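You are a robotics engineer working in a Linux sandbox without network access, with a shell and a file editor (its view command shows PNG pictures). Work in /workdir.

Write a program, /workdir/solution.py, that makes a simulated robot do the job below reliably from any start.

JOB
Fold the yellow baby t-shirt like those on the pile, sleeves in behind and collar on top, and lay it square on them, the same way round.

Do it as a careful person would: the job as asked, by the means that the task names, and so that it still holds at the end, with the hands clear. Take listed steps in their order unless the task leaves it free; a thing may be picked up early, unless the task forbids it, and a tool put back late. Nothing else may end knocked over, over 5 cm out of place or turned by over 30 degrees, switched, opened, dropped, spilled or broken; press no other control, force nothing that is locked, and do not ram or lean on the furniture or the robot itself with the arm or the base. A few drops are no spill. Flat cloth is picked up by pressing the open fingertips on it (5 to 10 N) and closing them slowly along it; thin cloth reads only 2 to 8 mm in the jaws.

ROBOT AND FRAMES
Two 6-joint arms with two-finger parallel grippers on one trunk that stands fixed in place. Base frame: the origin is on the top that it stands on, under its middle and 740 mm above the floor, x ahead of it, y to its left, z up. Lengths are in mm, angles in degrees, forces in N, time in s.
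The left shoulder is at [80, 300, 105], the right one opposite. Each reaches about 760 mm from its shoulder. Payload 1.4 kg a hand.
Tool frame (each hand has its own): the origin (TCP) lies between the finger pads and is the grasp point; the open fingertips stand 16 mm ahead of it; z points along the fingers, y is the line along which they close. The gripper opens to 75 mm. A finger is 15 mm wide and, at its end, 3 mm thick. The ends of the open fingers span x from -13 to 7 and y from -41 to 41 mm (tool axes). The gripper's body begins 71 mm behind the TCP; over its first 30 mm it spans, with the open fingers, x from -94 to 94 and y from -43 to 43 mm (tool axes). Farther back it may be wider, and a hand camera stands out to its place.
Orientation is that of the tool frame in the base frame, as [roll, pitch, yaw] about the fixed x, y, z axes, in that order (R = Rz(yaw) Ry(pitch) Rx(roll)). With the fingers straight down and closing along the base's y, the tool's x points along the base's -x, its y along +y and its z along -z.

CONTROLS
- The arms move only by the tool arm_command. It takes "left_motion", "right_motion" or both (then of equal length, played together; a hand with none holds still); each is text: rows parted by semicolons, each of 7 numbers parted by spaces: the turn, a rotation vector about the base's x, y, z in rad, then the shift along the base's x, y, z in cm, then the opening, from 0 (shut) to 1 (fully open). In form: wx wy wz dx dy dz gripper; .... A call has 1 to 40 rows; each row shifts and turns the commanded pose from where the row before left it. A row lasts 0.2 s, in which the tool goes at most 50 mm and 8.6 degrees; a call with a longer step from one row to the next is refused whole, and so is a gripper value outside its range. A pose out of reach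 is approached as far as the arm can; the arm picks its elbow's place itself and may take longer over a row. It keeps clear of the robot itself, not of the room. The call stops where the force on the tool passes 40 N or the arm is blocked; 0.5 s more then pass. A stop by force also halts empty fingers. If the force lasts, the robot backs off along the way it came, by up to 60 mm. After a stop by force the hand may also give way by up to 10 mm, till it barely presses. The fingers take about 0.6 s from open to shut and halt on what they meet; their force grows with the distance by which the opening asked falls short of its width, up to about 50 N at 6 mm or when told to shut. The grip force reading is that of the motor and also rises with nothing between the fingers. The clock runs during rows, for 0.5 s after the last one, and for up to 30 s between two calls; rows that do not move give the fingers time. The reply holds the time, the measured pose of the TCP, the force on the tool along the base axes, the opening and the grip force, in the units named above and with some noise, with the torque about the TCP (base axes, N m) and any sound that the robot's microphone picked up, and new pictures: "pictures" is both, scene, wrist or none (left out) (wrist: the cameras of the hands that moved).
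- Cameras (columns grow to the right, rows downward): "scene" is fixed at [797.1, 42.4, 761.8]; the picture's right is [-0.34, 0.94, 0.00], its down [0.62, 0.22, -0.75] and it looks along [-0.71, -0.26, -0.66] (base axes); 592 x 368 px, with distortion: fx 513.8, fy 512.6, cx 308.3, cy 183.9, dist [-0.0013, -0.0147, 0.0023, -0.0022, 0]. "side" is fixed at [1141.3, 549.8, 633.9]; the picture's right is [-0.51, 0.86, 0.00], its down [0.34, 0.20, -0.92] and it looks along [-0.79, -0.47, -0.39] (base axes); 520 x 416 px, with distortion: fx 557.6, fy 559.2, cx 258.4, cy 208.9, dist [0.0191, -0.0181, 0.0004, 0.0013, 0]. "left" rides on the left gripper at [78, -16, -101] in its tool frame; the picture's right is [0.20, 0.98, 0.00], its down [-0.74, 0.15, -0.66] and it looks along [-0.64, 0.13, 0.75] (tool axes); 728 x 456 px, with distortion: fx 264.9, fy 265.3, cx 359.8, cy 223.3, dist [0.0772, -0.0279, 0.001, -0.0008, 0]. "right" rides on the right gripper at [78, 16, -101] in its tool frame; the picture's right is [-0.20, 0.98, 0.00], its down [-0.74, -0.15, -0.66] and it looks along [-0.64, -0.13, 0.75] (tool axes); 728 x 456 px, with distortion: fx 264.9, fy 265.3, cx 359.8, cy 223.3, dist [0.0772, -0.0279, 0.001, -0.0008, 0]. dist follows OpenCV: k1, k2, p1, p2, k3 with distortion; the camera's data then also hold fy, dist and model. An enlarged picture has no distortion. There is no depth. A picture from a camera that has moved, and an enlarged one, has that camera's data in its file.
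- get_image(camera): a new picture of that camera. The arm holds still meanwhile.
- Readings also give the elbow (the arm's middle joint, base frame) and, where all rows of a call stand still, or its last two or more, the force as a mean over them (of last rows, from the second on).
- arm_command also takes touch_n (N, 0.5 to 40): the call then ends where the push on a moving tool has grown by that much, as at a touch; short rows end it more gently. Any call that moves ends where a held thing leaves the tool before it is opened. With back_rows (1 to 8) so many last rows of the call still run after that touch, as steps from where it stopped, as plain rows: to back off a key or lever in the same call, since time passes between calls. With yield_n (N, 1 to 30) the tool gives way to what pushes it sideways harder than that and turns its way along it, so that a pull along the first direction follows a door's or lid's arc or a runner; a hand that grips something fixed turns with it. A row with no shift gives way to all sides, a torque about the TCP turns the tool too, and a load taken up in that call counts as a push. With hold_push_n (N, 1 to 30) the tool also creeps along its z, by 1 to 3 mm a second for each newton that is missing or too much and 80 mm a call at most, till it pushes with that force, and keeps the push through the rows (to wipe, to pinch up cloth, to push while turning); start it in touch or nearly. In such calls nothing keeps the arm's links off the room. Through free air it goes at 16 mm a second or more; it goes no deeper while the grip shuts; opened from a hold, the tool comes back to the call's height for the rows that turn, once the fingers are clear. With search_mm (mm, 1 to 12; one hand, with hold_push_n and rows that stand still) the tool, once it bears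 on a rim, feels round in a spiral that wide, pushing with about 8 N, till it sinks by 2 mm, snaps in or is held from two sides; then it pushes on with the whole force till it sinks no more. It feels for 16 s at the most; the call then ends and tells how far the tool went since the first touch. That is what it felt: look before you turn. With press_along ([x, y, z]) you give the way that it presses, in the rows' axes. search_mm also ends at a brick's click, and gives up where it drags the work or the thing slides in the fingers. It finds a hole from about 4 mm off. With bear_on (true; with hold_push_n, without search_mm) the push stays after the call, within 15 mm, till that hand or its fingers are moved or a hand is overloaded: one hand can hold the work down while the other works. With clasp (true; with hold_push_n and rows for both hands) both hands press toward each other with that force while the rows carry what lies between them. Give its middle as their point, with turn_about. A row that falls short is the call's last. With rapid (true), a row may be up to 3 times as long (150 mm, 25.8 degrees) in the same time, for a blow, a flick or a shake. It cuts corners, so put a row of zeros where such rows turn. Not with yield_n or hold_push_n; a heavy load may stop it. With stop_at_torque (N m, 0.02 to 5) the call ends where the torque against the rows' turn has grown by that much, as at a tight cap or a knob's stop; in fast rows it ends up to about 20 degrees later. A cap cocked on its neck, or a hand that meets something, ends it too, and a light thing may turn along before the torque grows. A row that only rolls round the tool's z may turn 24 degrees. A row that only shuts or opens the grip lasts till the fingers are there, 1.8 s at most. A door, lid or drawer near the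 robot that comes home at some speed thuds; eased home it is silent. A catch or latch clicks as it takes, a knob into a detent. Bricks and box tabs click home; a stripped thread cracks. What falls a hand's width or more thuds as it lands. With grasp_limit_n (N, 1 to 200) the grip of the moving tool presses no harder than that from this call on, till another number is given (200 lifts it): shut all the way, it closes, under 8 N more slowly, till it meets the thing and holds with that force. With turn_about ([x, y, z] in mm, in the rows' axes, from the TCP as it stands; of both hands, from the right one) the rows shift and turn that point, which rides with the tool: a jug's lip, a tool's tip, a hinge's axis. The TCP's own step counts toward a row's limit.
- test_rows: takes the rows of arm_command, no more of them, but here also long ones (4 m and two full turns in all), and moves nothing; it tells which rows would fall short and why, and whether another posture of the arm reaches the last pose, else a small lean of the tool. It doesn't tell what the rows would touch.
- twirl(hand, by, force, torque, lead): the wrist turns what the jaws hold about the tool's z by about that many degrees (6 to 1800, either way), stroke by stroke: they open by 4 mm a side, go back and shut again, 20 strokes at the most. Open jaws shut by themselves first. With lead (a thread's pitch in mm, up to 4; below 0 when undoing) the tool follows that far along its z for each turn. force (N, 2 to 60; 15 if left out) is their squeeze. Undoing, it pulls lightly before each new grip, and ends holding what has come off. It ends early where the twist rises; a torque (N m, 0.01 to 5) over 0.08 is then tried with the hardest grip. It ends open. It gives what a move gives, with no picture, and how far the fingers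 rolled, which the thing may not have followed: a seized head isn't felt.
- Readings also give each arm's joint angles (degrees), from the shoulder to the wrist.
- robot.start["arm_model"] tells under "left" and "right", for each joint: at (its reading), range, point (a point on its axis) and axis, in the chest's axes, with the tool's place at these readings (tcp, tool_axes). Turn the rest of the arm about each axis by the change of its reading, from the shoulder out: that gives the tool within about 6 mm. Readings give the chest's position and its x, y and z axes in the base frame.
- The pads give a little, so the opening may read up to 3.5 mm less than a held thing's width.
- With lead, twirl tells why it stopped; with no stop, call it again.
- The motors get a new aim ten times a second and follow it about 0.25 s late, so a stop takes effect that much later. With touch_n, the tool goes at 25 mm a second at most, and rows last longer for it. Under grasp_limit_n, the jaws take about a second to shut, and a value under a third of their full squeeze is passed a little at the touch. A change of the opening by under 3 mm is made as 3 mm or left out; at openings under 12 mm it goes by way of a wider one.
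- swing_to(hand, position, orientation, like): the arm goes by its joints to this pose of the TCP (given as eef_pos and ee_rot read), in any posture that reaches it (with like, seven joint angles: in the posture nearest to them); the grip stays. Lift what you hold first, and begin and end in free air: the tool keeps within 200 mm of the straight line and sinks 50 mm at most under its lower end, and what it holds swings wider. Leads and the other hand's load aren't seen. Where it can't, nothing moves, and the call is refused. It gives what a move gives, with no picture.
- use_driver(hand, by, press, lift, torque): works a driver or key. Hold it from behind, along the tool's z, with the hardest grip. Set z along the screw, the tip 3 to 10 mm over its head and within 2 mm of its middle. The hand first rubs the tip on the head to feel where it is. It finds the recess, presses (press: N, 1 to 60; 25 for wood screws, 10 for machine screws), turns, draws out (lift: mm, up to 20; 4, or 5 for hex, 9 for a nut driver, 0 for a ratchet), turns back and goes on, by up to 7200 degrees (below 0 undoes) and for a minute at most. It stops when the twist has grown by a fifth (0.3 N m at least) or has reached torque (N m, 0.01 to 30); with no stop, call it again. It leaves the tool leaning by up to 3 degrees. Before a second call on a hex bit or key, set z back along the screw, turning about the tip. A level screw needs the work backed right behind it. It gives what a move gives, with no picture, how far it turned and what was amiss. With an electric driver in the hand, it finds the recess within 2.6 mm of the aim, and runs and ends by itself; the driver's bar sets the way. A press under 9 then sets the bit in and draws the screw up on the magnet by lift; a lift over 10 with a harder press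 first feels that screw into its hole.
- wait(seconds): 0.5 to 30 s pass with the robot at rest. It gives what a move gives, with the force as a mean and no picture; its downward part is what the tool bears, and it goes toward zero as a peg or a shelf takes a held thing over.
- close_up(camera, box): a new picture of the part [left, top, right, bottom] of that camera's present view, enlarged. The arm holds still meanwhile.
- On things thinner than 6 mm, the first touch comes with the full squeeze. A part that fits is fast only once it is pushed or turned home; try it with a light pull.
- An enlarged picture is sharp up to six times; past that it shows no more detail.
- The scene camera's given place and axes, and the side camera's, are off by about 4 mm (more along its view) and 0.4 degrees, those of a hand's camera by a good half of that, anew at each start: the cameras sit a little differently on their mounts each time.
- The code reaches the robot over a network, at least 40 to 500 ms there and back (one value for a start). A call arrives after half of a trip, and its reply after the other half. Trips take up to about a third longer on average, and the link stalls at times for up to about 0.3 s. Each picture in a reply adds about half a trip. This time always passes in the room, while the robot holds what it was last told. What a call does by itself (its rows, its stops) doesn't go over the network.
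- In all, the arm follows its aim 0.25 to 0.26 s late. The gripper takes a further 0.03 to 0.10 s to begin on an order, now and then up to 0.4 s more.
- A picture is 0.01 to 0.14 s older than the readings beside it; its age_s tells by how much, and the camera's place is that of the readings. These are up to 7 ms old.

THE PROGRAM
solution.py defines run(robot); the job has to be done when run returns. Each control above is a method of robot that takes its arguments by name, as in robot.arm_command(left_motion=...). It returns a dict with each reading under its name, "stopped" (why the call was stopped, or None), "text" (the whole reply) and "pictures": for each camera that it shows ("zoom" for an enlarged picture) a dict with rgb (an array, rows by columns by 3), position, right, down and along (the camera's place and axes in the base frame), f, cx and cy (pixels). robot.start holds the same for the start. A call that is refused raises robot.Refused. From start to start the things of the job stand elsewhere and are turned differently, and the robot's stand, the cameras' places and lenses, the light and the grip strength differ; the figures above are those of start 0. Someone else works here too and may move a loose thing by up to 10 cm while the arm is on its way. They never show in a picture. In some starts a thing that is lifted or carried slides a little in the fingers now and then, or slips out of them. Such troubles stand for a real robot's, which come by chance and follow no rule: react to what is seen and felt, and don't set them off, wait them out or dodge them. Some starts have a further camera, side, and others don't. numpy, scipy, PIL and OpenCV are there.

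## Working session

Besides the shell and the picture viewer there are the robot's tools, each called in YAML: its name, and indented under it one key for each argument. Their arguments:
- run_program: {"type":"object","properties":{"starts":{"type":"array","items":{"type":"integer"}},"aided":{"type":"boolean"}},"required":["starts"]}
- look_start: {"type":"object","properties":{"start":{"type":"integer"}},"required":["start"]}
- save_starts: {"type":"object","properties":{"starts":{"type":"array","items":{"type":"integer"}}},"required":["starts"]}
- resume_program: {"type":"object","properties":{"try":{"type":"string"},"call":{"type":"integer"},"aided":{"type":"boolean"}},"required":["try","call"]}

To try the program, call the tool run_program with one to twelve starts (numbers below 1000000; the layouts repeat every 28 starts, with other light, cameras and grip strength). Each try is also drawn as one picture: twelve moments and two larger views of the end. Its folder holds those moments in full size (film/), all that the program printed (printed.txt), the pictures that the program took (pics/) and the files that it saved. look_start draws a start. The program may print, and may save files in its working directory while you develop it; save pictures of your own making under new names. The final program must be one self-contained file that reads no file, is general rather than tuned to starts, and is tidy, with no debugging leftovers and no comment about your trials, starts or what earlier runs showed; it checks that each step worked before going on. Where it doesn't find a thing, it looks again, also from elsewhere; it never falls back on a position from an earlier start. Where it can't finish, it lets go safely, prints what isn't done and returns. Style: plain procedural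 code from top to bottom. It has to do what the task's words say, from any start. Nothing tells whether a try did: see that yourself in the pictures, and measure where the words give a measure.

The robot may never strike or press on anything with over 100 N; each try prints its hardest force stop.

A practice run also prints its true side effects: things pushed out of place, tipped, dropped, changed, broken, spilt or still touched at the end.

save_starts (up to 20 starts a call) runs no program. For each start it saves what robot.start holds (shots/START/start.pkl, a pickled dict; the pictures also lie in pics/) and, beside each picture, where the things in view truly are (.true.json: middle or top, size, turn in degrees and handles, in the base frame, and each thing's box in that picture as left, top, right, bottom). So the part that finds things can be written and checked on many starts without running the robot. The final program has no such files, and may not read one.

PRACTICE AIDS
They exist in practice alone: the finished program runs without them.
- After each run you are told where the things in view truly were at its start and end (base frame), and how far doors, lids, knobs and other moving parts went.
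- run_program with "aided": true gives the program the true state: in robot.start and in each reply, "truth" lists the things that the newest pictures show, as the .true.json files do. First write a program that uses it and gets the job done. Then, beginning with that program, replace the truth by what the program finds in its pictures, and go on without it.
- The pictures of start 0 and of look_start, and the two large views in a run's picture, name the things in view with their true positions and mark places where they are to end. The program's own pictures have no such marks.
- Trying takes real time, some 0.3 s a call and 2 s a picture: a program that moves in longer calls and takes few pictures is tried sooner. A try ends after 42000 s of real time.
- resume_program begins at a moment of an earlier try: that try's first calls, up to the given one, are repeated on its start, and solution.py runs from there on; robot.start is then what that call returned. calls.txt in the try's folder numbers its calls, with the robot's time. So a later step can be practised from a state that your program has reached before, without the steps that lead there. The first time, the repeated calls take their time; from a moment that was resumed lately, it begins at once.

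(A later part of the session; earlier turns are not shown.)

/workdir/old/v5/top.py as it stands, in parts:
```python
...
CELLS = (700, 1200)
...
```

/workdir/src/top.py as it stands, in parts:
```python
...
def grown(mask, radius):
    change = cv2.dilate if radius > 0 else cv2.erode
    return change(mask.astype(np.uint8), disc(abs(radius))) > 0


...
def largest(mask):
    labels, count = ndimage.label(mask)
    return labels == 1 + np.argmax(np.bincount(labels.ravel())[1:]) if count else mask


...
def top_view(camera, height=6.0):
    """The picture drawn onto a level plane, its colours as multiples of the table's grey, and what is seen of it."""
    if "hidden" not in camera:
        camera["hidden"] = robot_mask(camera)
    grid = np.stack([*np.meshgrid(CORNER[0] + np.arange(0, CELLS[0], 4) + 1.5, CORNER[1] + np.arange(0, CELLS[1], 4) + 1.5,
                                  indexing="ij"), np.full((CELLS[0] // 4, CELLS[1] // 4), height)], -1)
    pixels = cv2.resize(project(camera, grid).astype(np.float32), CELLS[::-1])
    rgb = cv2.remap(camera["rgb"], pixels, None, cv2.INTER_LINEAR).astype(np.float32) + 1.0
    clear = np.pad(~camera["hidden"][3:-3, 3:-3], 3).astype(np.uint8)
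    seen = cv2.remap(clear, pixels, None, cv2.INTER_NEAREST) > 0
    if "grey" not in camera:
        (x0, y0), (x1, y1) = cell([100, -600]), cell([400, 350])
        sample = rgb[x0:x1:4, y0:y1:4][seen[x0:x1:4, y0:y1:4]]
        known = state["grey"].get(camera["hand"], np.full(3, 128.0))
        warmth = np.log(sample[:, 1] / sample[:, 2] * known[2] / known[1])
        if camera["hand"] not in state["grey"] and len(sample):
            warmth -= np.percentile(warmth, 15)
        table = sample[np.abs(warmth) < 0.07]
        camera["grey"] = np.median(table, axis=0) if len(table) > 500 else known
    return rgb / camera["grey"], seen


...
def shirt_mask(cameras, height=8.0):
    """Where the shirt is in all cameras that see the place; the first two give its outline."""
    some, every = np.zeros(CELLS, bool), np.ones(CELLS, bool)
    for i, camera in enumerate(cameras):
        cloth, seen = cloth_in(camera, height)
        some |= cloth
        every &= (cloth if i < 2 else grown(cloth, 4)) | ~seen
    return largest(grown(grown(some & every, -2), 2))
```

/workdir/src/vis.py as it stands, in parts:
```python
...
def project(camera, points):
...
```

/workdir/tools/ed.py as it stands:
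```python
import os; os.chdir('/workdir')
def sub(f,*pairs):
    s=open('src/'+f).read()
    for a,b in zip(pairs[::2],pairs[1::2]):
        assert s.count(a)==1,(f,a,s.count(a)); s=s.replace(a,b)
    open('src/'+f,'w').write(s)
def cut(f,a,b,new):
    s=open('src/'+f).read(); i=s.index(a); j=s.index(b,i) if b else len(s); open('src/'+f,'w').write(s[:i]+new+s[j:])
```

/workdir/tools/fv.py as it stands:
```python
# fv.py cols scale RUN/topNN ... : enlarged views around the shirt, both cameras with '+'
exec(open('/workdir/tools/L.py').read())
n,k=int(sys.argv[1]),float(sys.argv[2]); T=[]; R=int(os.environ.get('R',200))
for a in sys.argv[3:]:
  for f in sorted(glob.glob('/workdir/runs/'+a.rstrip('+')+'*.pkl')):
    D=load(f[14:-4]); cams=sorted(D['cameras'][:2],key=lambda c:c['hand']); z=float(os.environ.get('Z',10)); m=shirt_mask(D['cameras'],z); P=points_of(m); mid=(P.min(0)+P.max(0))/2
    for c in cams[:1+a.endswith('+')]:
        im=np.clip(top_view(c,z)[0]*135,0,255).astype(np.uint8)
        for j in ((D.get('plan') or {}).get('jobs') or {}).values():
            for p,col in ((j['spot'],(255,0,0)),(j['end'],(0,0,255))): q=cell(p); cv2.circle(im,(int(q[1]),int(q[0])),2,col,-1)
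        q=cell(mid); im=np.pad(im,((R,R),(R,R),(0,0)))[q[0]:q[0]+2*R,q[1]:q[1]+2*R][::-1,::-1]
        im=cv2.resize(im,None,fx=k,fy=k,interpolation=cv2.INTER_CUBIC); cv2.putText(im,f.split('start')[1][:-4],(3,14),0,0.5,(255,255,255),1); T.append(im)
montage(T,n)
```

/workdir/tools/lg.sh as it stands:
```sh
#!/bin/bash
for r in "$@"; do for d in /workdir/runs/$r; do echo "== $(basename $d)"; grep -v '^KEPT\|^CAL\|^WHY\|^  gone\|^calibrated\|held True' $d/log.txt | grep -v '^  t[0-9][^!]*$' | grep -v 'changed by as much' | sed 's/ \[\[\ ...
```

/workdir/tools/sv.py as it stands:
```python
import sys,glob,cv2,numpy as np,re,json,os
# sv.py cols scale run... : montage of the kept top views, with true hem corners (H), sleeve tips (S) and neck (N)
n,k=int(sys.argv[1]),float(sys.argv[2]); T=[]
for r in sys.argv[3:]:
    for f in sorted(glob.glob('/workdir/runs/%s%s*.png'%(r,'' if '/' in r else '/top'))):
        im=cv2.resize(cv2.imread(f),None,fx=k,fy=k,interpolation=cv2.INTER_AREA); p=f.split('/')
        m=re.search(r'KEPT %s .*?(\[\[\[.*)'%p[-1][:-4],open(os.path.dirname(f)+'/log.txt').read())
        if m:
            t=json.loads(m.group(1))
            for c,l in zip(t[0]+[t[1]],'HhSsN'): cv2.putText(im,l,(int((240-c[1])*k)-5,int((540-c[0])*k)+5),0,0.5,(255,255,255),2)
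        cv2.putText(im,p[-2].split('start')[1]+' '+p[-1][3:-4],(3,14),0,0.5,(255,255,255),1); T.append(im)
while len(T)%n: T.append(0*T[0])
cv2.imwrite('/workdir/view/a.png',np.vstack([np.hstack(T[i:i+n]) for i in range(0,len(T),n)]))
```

View /workdir/view/a.png

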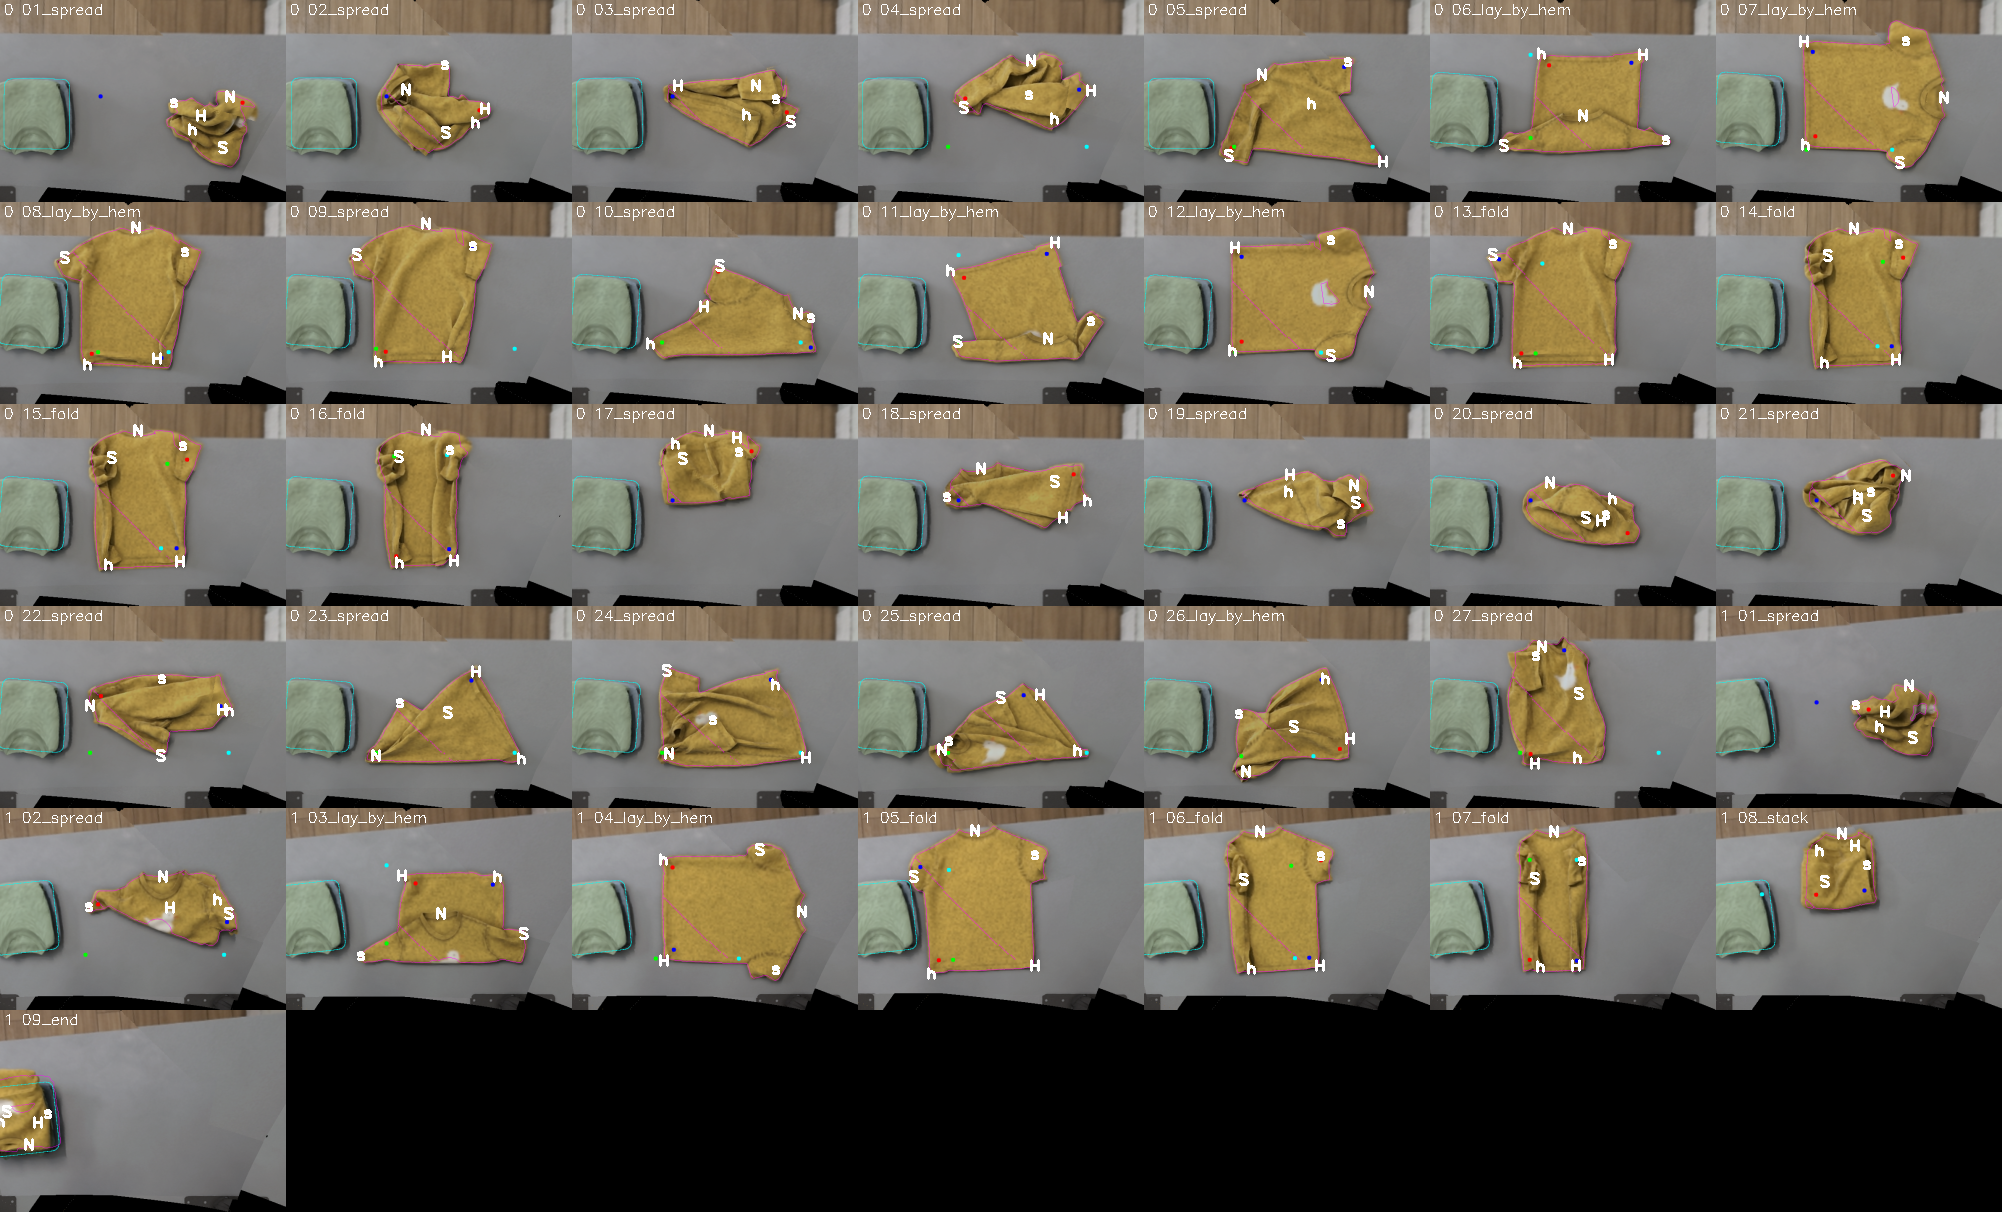

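```bash
cd /workdir; W=150 tools/lg.sh 053_start7 '053_start1?' 053_start21 | grep -v '^  pile \[\|span' | sed 's/SPREAD.*\] \([0-9]*\) \(True\|False\)/S\1/; s/\.\([] ]\)/\1/g; s/  */ /g' | awk '/^S[0-9]/{printf "%s ",$0;next}{print}'
```

```text
== 053_start7
EDGE [575.0, 575.0]
S0 S336  flat? [ 375 -109] 172 widths [250 251 253 313] short [ 86 108 101 112 95] sleeves [225 176]
HEM [ 375 -104] 179 turn
HEM [312 21] -86 up direct
 flat? [113 -77] 0 widths [247 247 248 246] short [ -9 -5 -14 -12 -10] sleeves [171 200]
SIDE 1.0 2
 edges [110 -78] -0.1 [73 77 79 80 78 26 39] [123 123 123 122 120 191 171]
S359  t209.3 real1247 n17 l [223 60 21] lag[-32 -3 -4] F[14 -7 15] w15.6/54 | r [ 190 -346 12] lag[0 7 5] F[0 1 0] w2.8/11 !! the left upper arm le
S257 MISSED left
MISSED left
MISSED left
 t246.6 real1447 n3 l [ 405 -261 49] lag[0 0 0] F[-1 2 1] w43.6/0 | r [ 185 -338 33] lag[0 0 0] F[ 0 -1 -1] w43.6/0 !! left hand out of reach,
S0 MISSED right
MISSED right
MISSED right
S0 S341 S410 MOVED
S369 MISSED left right
MISSED left right
MISSED left right
 t370.0 real1947 n3 l [228 30 95] lag[0 0 0] F[ 0 -1 0] w44.3/0 | r [ 179 -330 98] lag[0 0 0] F[ 0 -1 -1] w44.3/0 !! right hand out of reach, a
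S412  flat? [ 395 -130] -179 widths [245 246 252 250] short [75 95 86 97 75] sleeves [210 137]
HEM [ 395 -130] 179 turn
 flat? [316 15] -85 widths [252 254 255 255] short [-10 -14 -14 -13 -19] sleeves [151 163]
HEM [314 15] -85 direct
 flat? [134 -87] 0 widths [244 227 239 244] short [-15 -13 -15 -10 -19] sleeves [165 153]
SIDE 1.0 2
MISSED right left
 edges [129 -88] 1.8 [75 73 74 74 72 74 73] [117 120 120 119 150 151 149]
SIDE -1.0 2
 edges [ 125 -104] 5.6 [74 73 74 74 72 73 65] [ 77 71 71 68 78 94 103]
S351 S230 S0 S336 MISSED right
MISSED right
MISSED right
S0 S0 S397  flat? [417 -11] -174 widths [253 251 238 226] short [75 89 72 73 47] sleeves [191 175]
HEM [417 -13] -177 turn
 flat? [309 22] -90 widths [251 252 252 252] short [ -8 -14 -15 -13 -16] sleeves [156 155]
HEM [308 22] -90 direct
 flat? [134 -57] -1 widths [237 234 215 240] short [ -5 -4 -10 -6 -13] sleeves [165 157]
HEM [134 -54] 1 direct
END 27 4366
== 053_start11
EDGE [np.float64(480.0), np.float64(498.0)]
S0 S344 S335  flat? [388 -36] -174 widths [249 246 244 243] short [ 86 103 95 98 75] sleeves [187 187]
HEM [389 -37] -173 turn
 flat? [307 22] -91 widths [247 248 244 242] short [-9 -3 -5 -1 3] sleeves [147 161]
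HEM [307 22] -90 direct
 flat? [135 -42] 1 widths [249 251 246 242] short [-5 -5 -4 -2 10] sleeves [148 152]
SIDE 1.0 2
 edges [134 -38] 0.0 [ 79 81 83 83 90 101 95] [127 125 123 120 124 145 145]
 flat? [133 -63] 3 widths [205 206 205 203] short [ 1 -4 -6 -6 -4] sleeves [122 140]
HEM [133 -64] 3 direct
 flat? [129 -48] -1 widths [213 212 221 228] short [-2 -1 -5 -5 -2] sleeves [142 149]
HEM [129 -44] -2 direct
 flat? [134 -49] -1 widths [198 199 206 208] short [ 21 -2 -13 5 4] sleeves [148 126]
S355 S250 S356  flat? [374 -53] 177 widths [241 245 273 313] short [ 97 118 119 127 103] sleeves [229 174]
HEM [373 -48] -176 turn
 flat? [310 27] -88 widths [245 248 249 250] short [ 1 1 -6 -0 -12] sleeves [169 160]
HEM [310 27] -87 direct
 flat? [130 -49] 2 widths [244 252 252 250] short [ -2 -4 -8 -6 -10] sleeves [178 162]
SIDE 1.0 2
 edges [128 -48] 2.1 [116 117 102 92 82 88 104] [123 124 125 127 138 155 155]
SIDE 1.0 1
 edges [125 -46] 2.1 [102 99 95 87 80 85 101] [123 124 125 126 138 156 157]
 flat? [125 -56] 0 widths [226 225 220 213] short [ 0 6 -15 4 -21] sleeves [124 142]
HEM [124 -54] 2 direct
 flat? [130 -44] -3 widths [235 238 237 235] short [ 3 4 -12 -3 -14] sleeves [123 149]
HEM [130 -46] -3 direct
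 flat? [138 -57] 6 widths [222 216 215 217] short [25 20 -2 18 9] sleeves [132 150]
S343 S250 HEM [431 3] -154 up direct
 flat? [124 -30] -4 widths [222 206 215 221] short [ 4 7 4 31 18] sleeves [148 170]
HEM [124 -35] 0 direct
 flat? [131 -39] -2 widths [238 242 243 245] short [ -9 -12 -12 7 10] sleeves [159 153]
SIDE 1.0 2
 edges [128 -36] -2.4 [82 86 87 87 87 91 88] [124 122 122 123 123 142 153]
SIDE -1.0 2
 edges [134 -37] -3.9 [89 82 87 87 90 97 94] [118 109 101 90 83 98 107]
SIDE -1.0 2
 edges [129 -53] -2.8 [87 83 87 87 87 92 85] [ 77 72 87 100 116 130 135]
SIDE -1.0 1
 edges [129 -52] -3.9 [87 83 87 86 87 92 86] [ 85 97 107 116 123 133 133]
SIDE -1.0 2
 edges [ 157 -105] 10.9 [80 83 82 81 89 75 18] [ 69 86 98 123 142 119 34]
S332 END 27 3913
== 053_start12
EDGE [np.float64(424.0), np.float64(425.0)]
S0 S382  flat? [ 405 -125] -180 widths [254 254 254 254] short [67 85 75 84 62] sleeves [204 196]
HEM [ 405 -124] -180 turn
 flat? [297 22] -88 widths [254 256 257 253] short [-10 -10 -11 -8 -9] sleeves [130 167]
HEM [291 22] -88 direct
 flat? [140 -87] 7 widths [247 253 255 254] short [ 0 0 0 0 -0] sleeves [148 185]
SIDE 1.0 2
 edges [136 -93] 9.7 [79 75 75 72 70 89 96] [123 126 126 127 154 180 186]
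SIDE -1.0 2
 edges [ 136 -105] 12.6 [78 75 75 72 68 88 97] [77 56 62 71 78 89 98]
HALF
PACKET [275 -65] 6.88 [167 190] 176.34 0.82
S203 S0 S337 S407 S369  flat? [ 399 -146] 179 widths [258 255 252 251] short [72 94 84 93 75] sleeves [185 197]
HEM [ 399 -149] 180 turn
HEM [296 24] -92 up direct
 flat? [113 -88] -2 widths [252 252 246 240] short [-0 0 -0 -0 -0] sleeves [194 150]
SIDE 1.0 2
 edges [117 -81] -4.6 [71 78 81 85 90 95 97] [124 126 123 118 111 138 87]
SIDE -1.0 1
 edges [117 -81] -4.5 [70 78 81 86 89 95 96] [126 128 125 115 98 106 83]
SIDE -1.0 1
 edges [117 -81] -4.7 [71 78 81 86 90 96 97] [126 128 124 117 100 118 87]
SIDE -1.0 1
 edges [117 -81] -4.8 [71 78 81 86 90 95 96] [126 128 125 119 109 136 95]
SIDE -1.0 1
 edges [117 -81] -4.8 [70 78 81 86 90 95 96] [126 128 125 119 107 137 100]
S359 S293  flat? [295 -24] -95 widths [248 245 238 239] short [ 28 108 95 103 81] sleeves [132 132]
HEM [299 -24] -101 direct
HEM [237 55] -78 up direct
S324 S369 S311 S0 END 27 4460
== 053_start14
EDGE [575.0, 575.0]
S0 S342 S400  flat? [417 -90] -179 widths [247 249 249 252] short [74 97 88 98 77] sleeves [200 205]
HEM [417 -94] -177 turn
HEM [317 24] -91 up direct
 t174.7 real982 n18 l [302 269 362] lag[0 0 0] F[ 0 -1 -2] w0.0/38 | r [ 250 -483 353] lag[0 0 0] F[-1 0 -2] w0.0/39 !! right hand out of reach, a
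 flat? [140 -47] 6 widths [226 235 240 242] short [-5 8 -6 -4 -9] sleeves [184 152]
HEM [139 -46] 8 direct
 flat? [127 -41] -2 widths [236 240 241 242] short [ -9 -8 -15 -11 -11] sleeves [153 140]
S368 S251 S341  flat? [397 -83] 179 widths [233 244 251 253] short [75 96 89 98 78] sleeves [199 172]
HEM [398 -77] 178 turn
 flat? [313 24] -88 widths [247 251 249 249] short [-7 -1 -4 4 4] sleeves [153 165]
HEM [308 24] -88 direct
 flat? [132 -58] 4 widths [247 249 250 250] short [-13 -1 -9 2 -3] sleeves [157 169]
SIDE 1.0 2
 edges [125 -56] 3.8 [75 74 75 75 75 92 75] [125 125 125 126 168 167 165]
SIDE -1.0 2
 t398.7 real2117 n2 r [ 150 -174 7] lag[0 0 0] F[0 0 1] w44.1/0 | l [ 382 -203 10] lag[0 0 0] F[ 1 -4 5] w44.4/0 !! right hand out of reach, a
MISSED right left
 t401.8 real2137 n2 r [ 149 -171 8] lag[0 0 0] F[0 0 3] w44.1/0 | l [ 379 -202 9] lag[0 0 0] F[ 1 -2 4] w44.4/0 !! right hand out of reach, a
MISSED right left
 t404.8 real2154 n2 r [ 151 -180 12] lag[0 0 0] F[0 1 3] w44.1/0 | l [ 381 -207 9] lag[0 0 0] F[ 1 -2 5] w44.4/0 !! right hand out of reach, a
MISSED right left
 t407.2 real2167 n3 r [ 155 -169 69] lag[0 0 0] F[ 1 -1 -1] w44.1/0 | l [ 381 -222 62] lag[0 0 0] F[-2 3 0] w44.4/0 !! left hand out of reach,
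 edges [130 -62] 5.3 [75 74 75 75 76 91 75] [126 127 128 131 175 174 173]
SIDE -1.0 2
 t424.1 real2197 n2 r [ 155 -179 18] lag[0 0 0] F[-1 1 1] w44.4/0 | l [ 388 -206 10] lag[0 0 0] F[ 1 -5 5] w44.4/0 !! right hand out of reach
MISSED right left
 t427.3 real2220 n2 r [ 157 -175 18] lag[0 0 0] F[-1 0 1] w44.4/0 | l [ 387 -210 10] lag[0 0 0] F[ 1 -1 5] w44.4/0 !! right hand out of reach
MISSED right left
 t430.3 real2241 n2 r [ 156 -186 20] lag[0 0 0] F[-2 2 10] w44.4/0 | l [ 388 -211 9] lag[0 0 0] F[ 0 -4 7] w44.4/0 !! right hand out of reach
MISSED right left
 edges [134 -72] 6.8 [75 75 75 75 76 92 77] [125 127 127 130 175 176 172]
SIDE -1.0 2
 edges [132 -97] 11.9 [74 74 75 75 73 86 63] [60 49 51 61 73 86 94]
S338 S278  flat? [170 -56] -5 widths [254 232 239 240] short [33 67 66 83 68] sleeves [151 128]
HEM [172 -33] -4 direct
 flat? [398 -35] -169 widths [237 240 234 235] short [63 80 66 70 10] sleeves [121 174]
HEM [397 -31] -170 turn
HEM [302 18] -87 up direct
 flat? [125 -44] 1 widths [244 242 244 242] short [-10 -5 -12 1 6] sleeves [155 149]
SIDE 1.0 2
 edges [122 -45] 1.1 [80 84 85 85 80 98 75] [122 119 122 123 122 139 149]
SIDE -1.0 2
 edges [127 -56] 2.7 [81 83 84 84 87 97 84] [ 80 81 87 92 95 106 116]
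SIDE -1.0 1
 edges [128 -54] -0.6 [ 81 83 84 84 103 103 89] [ 79 81 85 92 98 113 121]
SIDE -1.0 1
 edges [133 -54] -4.0 [ 82 84 84 84 115 111 89] [ 77 81 85 92 99 110 118]
SIDE -1.0 1
 edges [138 -55] -7.3 [ 82 84 84 83 127 113 88] [ 79 83 88 97 103 113 123]
S348 S266 END 27 3985
== 053_start18
EDGE [np.float64(464.0), np.float64(459.0)]
S0 MISSED right
MISSED right
MISSED right
S0 S0  flat? [ 261 -287] 60 widths [238 251 249 197] short [192 170 121 97 35] sleeves [128 121]
HEM [ 259 -285] 42 direct
HEM [163 -76] -3 up turn
 flat? [318 22] -88 widths [255 250 248 253] short [19 20 7 17 13] sleeves [136 175]
HEM [317 22] -91 direct
 flat? [158 -83] 5 widths [249 250 248 242] short [0 0 0 0 7] sleeves [157 165]
SIDE 1.0 2
MISSED left
MISSED left
MISSED left
 edges [141 -81] 4.2 [101 120 125 124 121 142 115] [124 125 123 119 155 151 130]
SIDE 1.0 2
 edges [133 -85] 5.8 [ 96 102 103 99 98 119 91] [124 125 123 119 157 152 130]
SIDE 1.0 1
MISSED right
MISSED right
MISSED right
 edges [133 -85] 5.5 [ 96 102 101 96 91 97 79] [124 124 122 119 156 152 130]
 flat? [136 -97] 6 widths [224 226 221 215] short [ 2 0 -0 -0 -14] sleeves [115 154]
HEM [ 136 -101] 5 direct
 flat? [171 -73] -2 widths [227 229 230 226] short [ 0 0 0 0 -0] sleeves [148 165]
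SIDE 1.0 2
 edges [168 -73] -1.8 [106 113 114 103 90 95 109] [113 113 113 113 157 152 126]
SIDE 1.0 2
 edges [168 -73] -1.3 [ 97 103 111 109 105 123 133] [112 114 114 114 158 151 124]
SIDE 1.0 2
 edges [158 -59] -2.9 [103 111 115 108 96 101 105] [112 114 114 113 155 155 126]
SIDE 1.0 2
 edges [169 -53] 3.3 [ 97 97 99 94 94 104 112] [112 114 113 112 159 154 123]
 flat? [165 -61] 3 widths [207 211 213 207] short [ 0 0 -0 0 -0] sleeves [121 164]
HEM [165 -55] 3 direct
 flat? [176 -76] -2 widths [213 219 221 218] short [ 0 0 0 0 -0] sleeves [121 170]
HEM [176 -77] -5 direct
 flat? [168 -73] 0 widths [213 217 216 210] short [ 0 0 -0 0 -0] sleeves [119 167]
S361 S343  flat? [ 395 -124] -179 widths [245 241 240 238] short [76 97 86 97 79] sleeves [190 173]
HEM [ 395 -126] -176 turn
HEM [314 26] -91 up direct
 flat? [163 -79] 2 widths [246 247 245 241] short [ 0 0 0 0 -0] sleeves [160 190]
SIDE 1.0 2
 edges [162 -76] 1.2 [ 80 80 83 92 104 124 125] [125 125 122 119 158 185 159]
SIDE 1.0 1
 edges [162 -76] 1.0 [ 79 80 84 93 104 123 120] [126 125 122 118 156 183 158]
SIDE 1.0 1
 edges [162 -76] 0.8 [ 80 81 85 93 100 111 113] [125 126 122 118 154 181 159]
SIDE 1.0 1
 edges [162 -76] 0.8 [ 79 81 85 100 118 127 117] [125 125 122 118 150 178 160]
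 flat? [ 162 -100] 4 widths [205 208 209 218] short [ 0 0 0 0 -0] sleeves [140 177]
HEM [ 162 -101] 1 direct
 flat? [172 -82] 0 widths [211 202 205 213] short [0 0 0 0 0] sleeves [137 175]
HEM [172 -77] -1 direct
 flat? [173 -79] 3 widths [212 218 213 216] short [ 0 0 0 0 -0] sleeves [130 174]
S369 END 27 3882
== 053_start19
EDGE [575.0, 575.0]
S0 S0 S391  flat? [ 434 -128] -179 widths [251 250 252 255] short [ 1 -3 -2 -4 -3] sleeves [206 207]
HEM [ 434 -128] -178 turn
 flat? [309 20] -88 widths [252 253 254 254] short [ -5 -9 -9 -10 -10] sleeves [152 164]
HEM [305 20] -88 direct
 flat? [132 -48] 5 widths [253 255 254 254] short [-10 -12 -12 3 -9] sleeves [149 160]
SIDE 1.0 2
MISSED right left
MISSED right left
 edges [134 -40] 5.6 [68 68 68 63 7 23 47] [127 127 127 128 146 156 149]
 flat? [135 -69] 5 widths [195 196 196 192] short [ 5 8 -18 4 -12] sleeves [100 138]
HEM [135 -68] 6 direct
S362 S235 S0 S368 S312 MISSED right left
MISSED right left
MISSED right left
S0 S373  t433.4 real2579 n17 r [ 209 -237 29] lag[0 0 0] F[-2 -1 0] w2.7/10 | l [235 114 47] lag[0 0 0] F[ 2 -5 11] w9.1/56 !! the left upper arm leant 
 t434.7 real2591 n2 r [ 189 -238 16] lag[ 0 -2 1] F[2 1 0] w2.7/10 | l [212 103 38] lag[-21 36 -24] F[ 19 -15 22] w14.1/56 !! the left upper a
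 t436.2 real2608 n5 r [ 189 -236 90] lag[-7 -5 2] F[-1 1 -1] w56.2/0 | l [182 132 87] lag[-1 8 3] F[ 0 2 -2] w55.9/0 !! the left upper arm l
S355  flat? [370 -43] -172 widths [248 246 224 291] short [ 95 107 90 96 78] sleeves [174 177]
HEM [369 -47] 173 turn
 flat? [307 19] -88 widths [253 252 252 251] short [ 5 3 -3 2 -10] sleeves [152 156]
HEM [301 19] -90 direct
 flat? [136 -60] 1 widths [228 238 223 245] short [ -2 -7 -10 -11 -16] sleeves [159 159]
SIDE 1.0 2
 edges [135 -60] 1.0 [82 87 87 87 86 84 82] [116 116 117 119 150 157 144]
SIDE -1.0 2
 edges [137 -73] 2.5 [83 87 86 87 85 82 76] [75 75 77 77 70 96 85]
HALF
PACKET [277 -60] -7.2 [177 174] 180.91 0.93
RESULT [116 306 380 573] turn 158.35 [172 176] 0.87 collar [173 -8] 0.98
PACKET [378 -75] 162.44 [172 176] 172.22 0.87
RESULT [ -94 100 -100 73] turn -9.88 [178 182] 0.88 collar [195 -8] 0.57
S0 MOVED
S0 S327 S262  flat? [174 -63] 0 widths [240 228 252 213] short [84 51 56 84 89] sleeves [141 127]
HEM [174 -58] -5 direct
END 27 4499
== 053_start21
EDGE [np.float64(504.0), np.float64(505.0)]
S0 S0 S393 S407  flat? [ 394 -136] 177 widths [243 245 246 248] short [ 79 100 91 101 81] sleeves [199 208]
HEM [ 394 -139] 179 turn
HEM [310 26] -89 up direct
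S389 MOVED
S364 S358  t317.6 real1811 n15 l [179 73 22] lag[0 0 0] F[ 0 1 -2] w56.2/0 | r [ 181 -297 28] lag[0 0 0] F[ 0 -2 1] w56.2/0 !! right hand out of reach, 
 flat? [ 401 -109] 179 widths [247 245 242 242] short [76 96 83 94 71] sleeves [164 190]
HEM [ 401 -106] 178 turn
HEM [303 21] -89 up direct
 flat? [173 -47] 1 widths [244 228 238 242] short [-0 -0 -0 -0 -1] sleeves [159 166]
SIDE 1.0 2
 edges [169 -56] 3.5 [82 86 88 86 81 83 83] [124 107 117 124 130 153 166]
SIDE -1.0 2
 edges [178 -60] 1.3 [83 86 88 85 79 78 80] [88 89 90 92 92 91 96]
HALF
PACKET [321 -68] 4.91 [179 183] 179.15 0.91
 pile now [309 219] 178.58 [25946, 53, 5316]
RESULT [-77 92 -95 86] turn 1.53 [170 181] 0.92 collar [179 13] 0.91
END 15 2816
```

```bash
cd /workdir; python3 tools/sv.py 8 0.37 053_start2 053_start3
```

```text
(no output)
```

View /workdir/view/a.png

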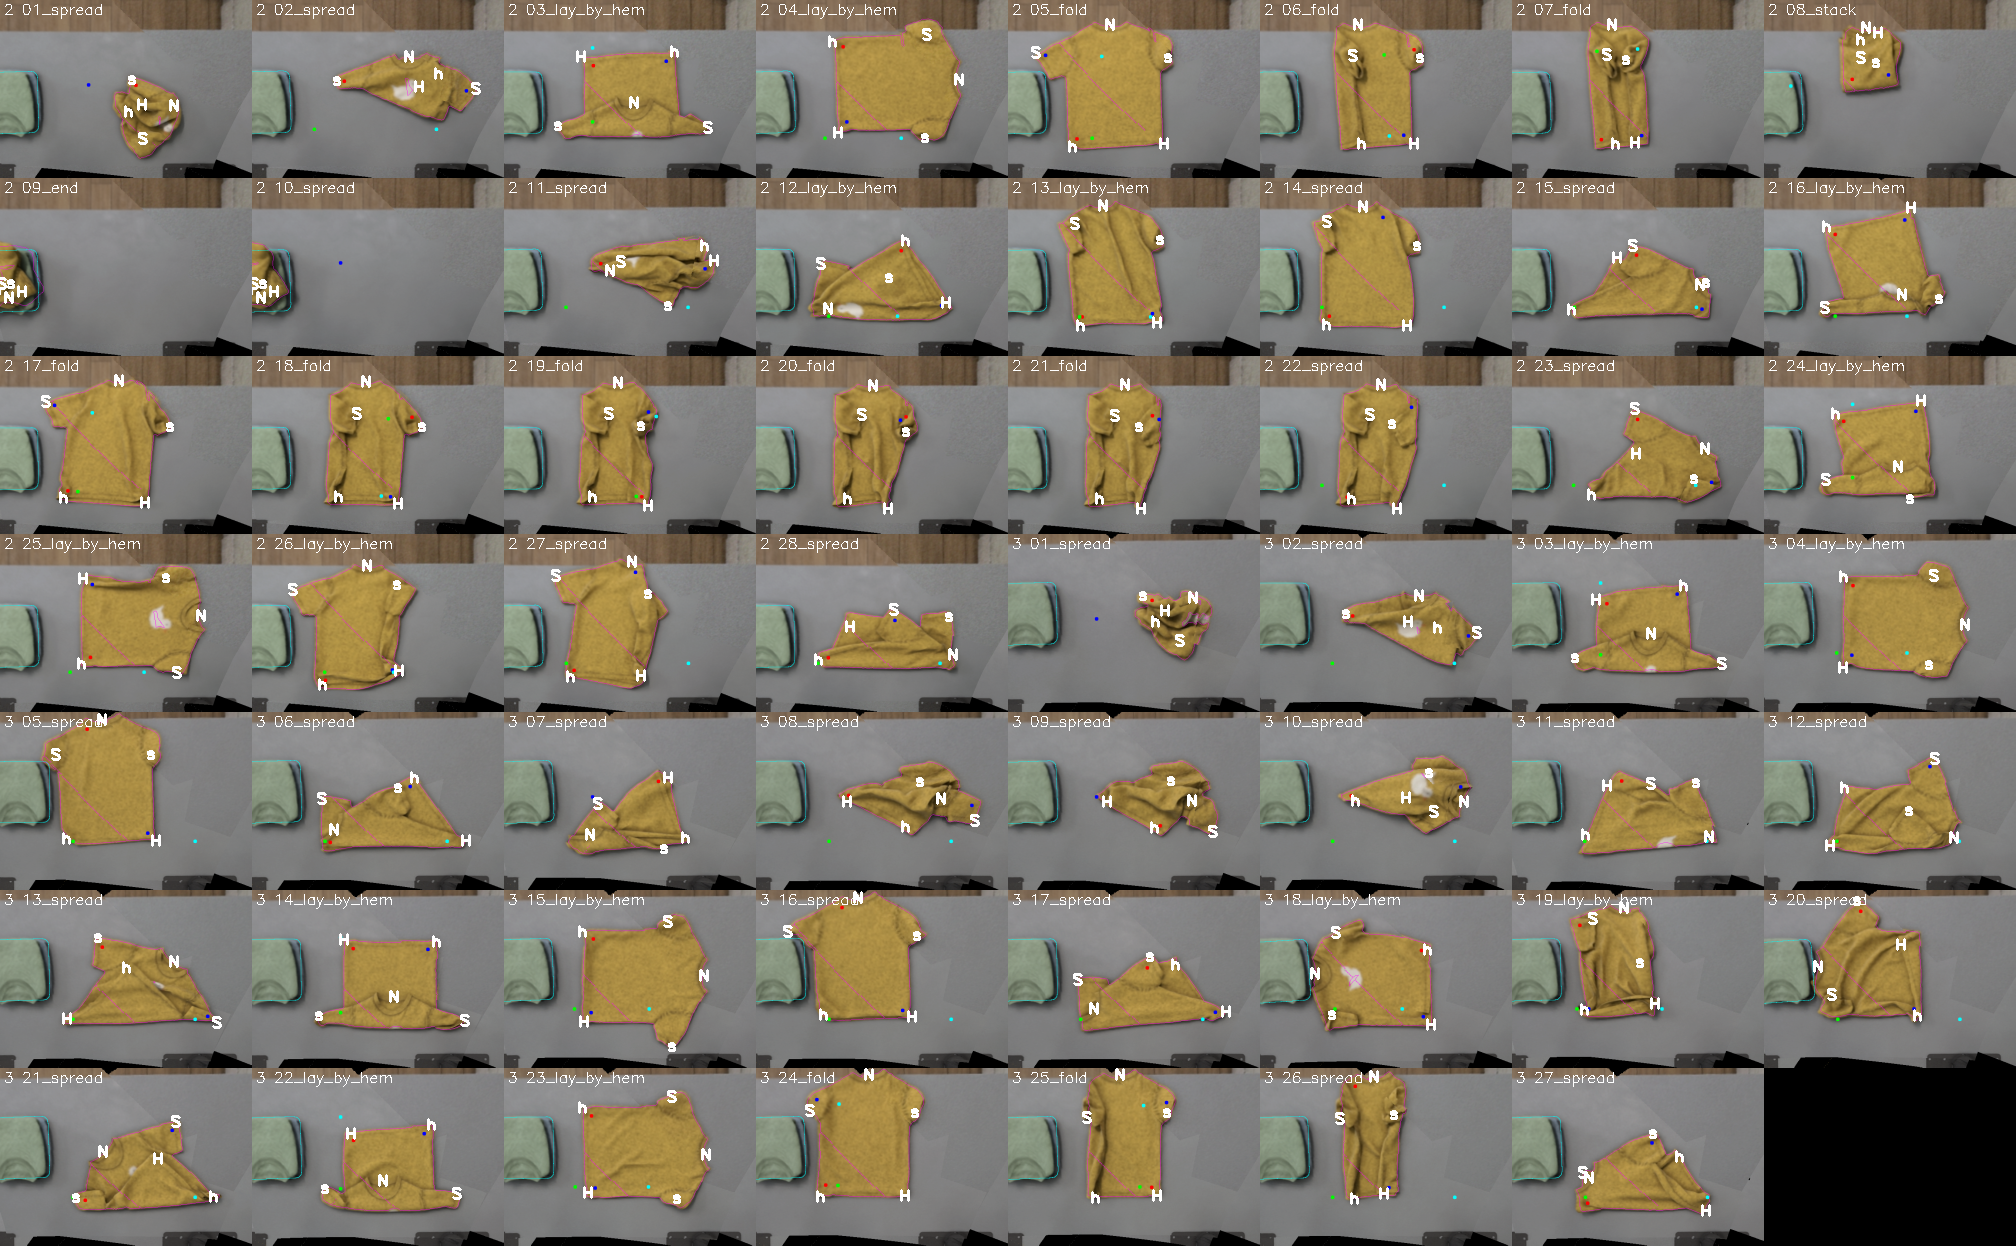

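```bash
cd /workdir; python3 - <<'E'
exec(open('/workdir/tools/ed.py').read())
sub('top.py','''    pixels = cv2.resize(project(camera, grid).astype(np.float32), CELLS[::-1])
''','''    pixels = project(camera, grid).astype(np.float32)
    pixels = np.nan_to_num(cv2.resize(np.where(pixels < -5e3, np.nan, pixels), CELLS[::-1]), nan=-1e4)
''','return largest(grown(grown(some & every, -2), 2))','return ndimage.binary_fill_holes(largest(grown(grown(some & every, -2), 2)))')
E
R=195 python3 tools/fv.py 5 1.0 053_start0/top1[3467] 053_start1/top0[5-7] 053_start2/top0[5-7] 053_start3/top2[4-6] 053_start4/top0[5-7] 053_start4/top1[3-5] 053_start4/top20
```

```text
(no output)
```

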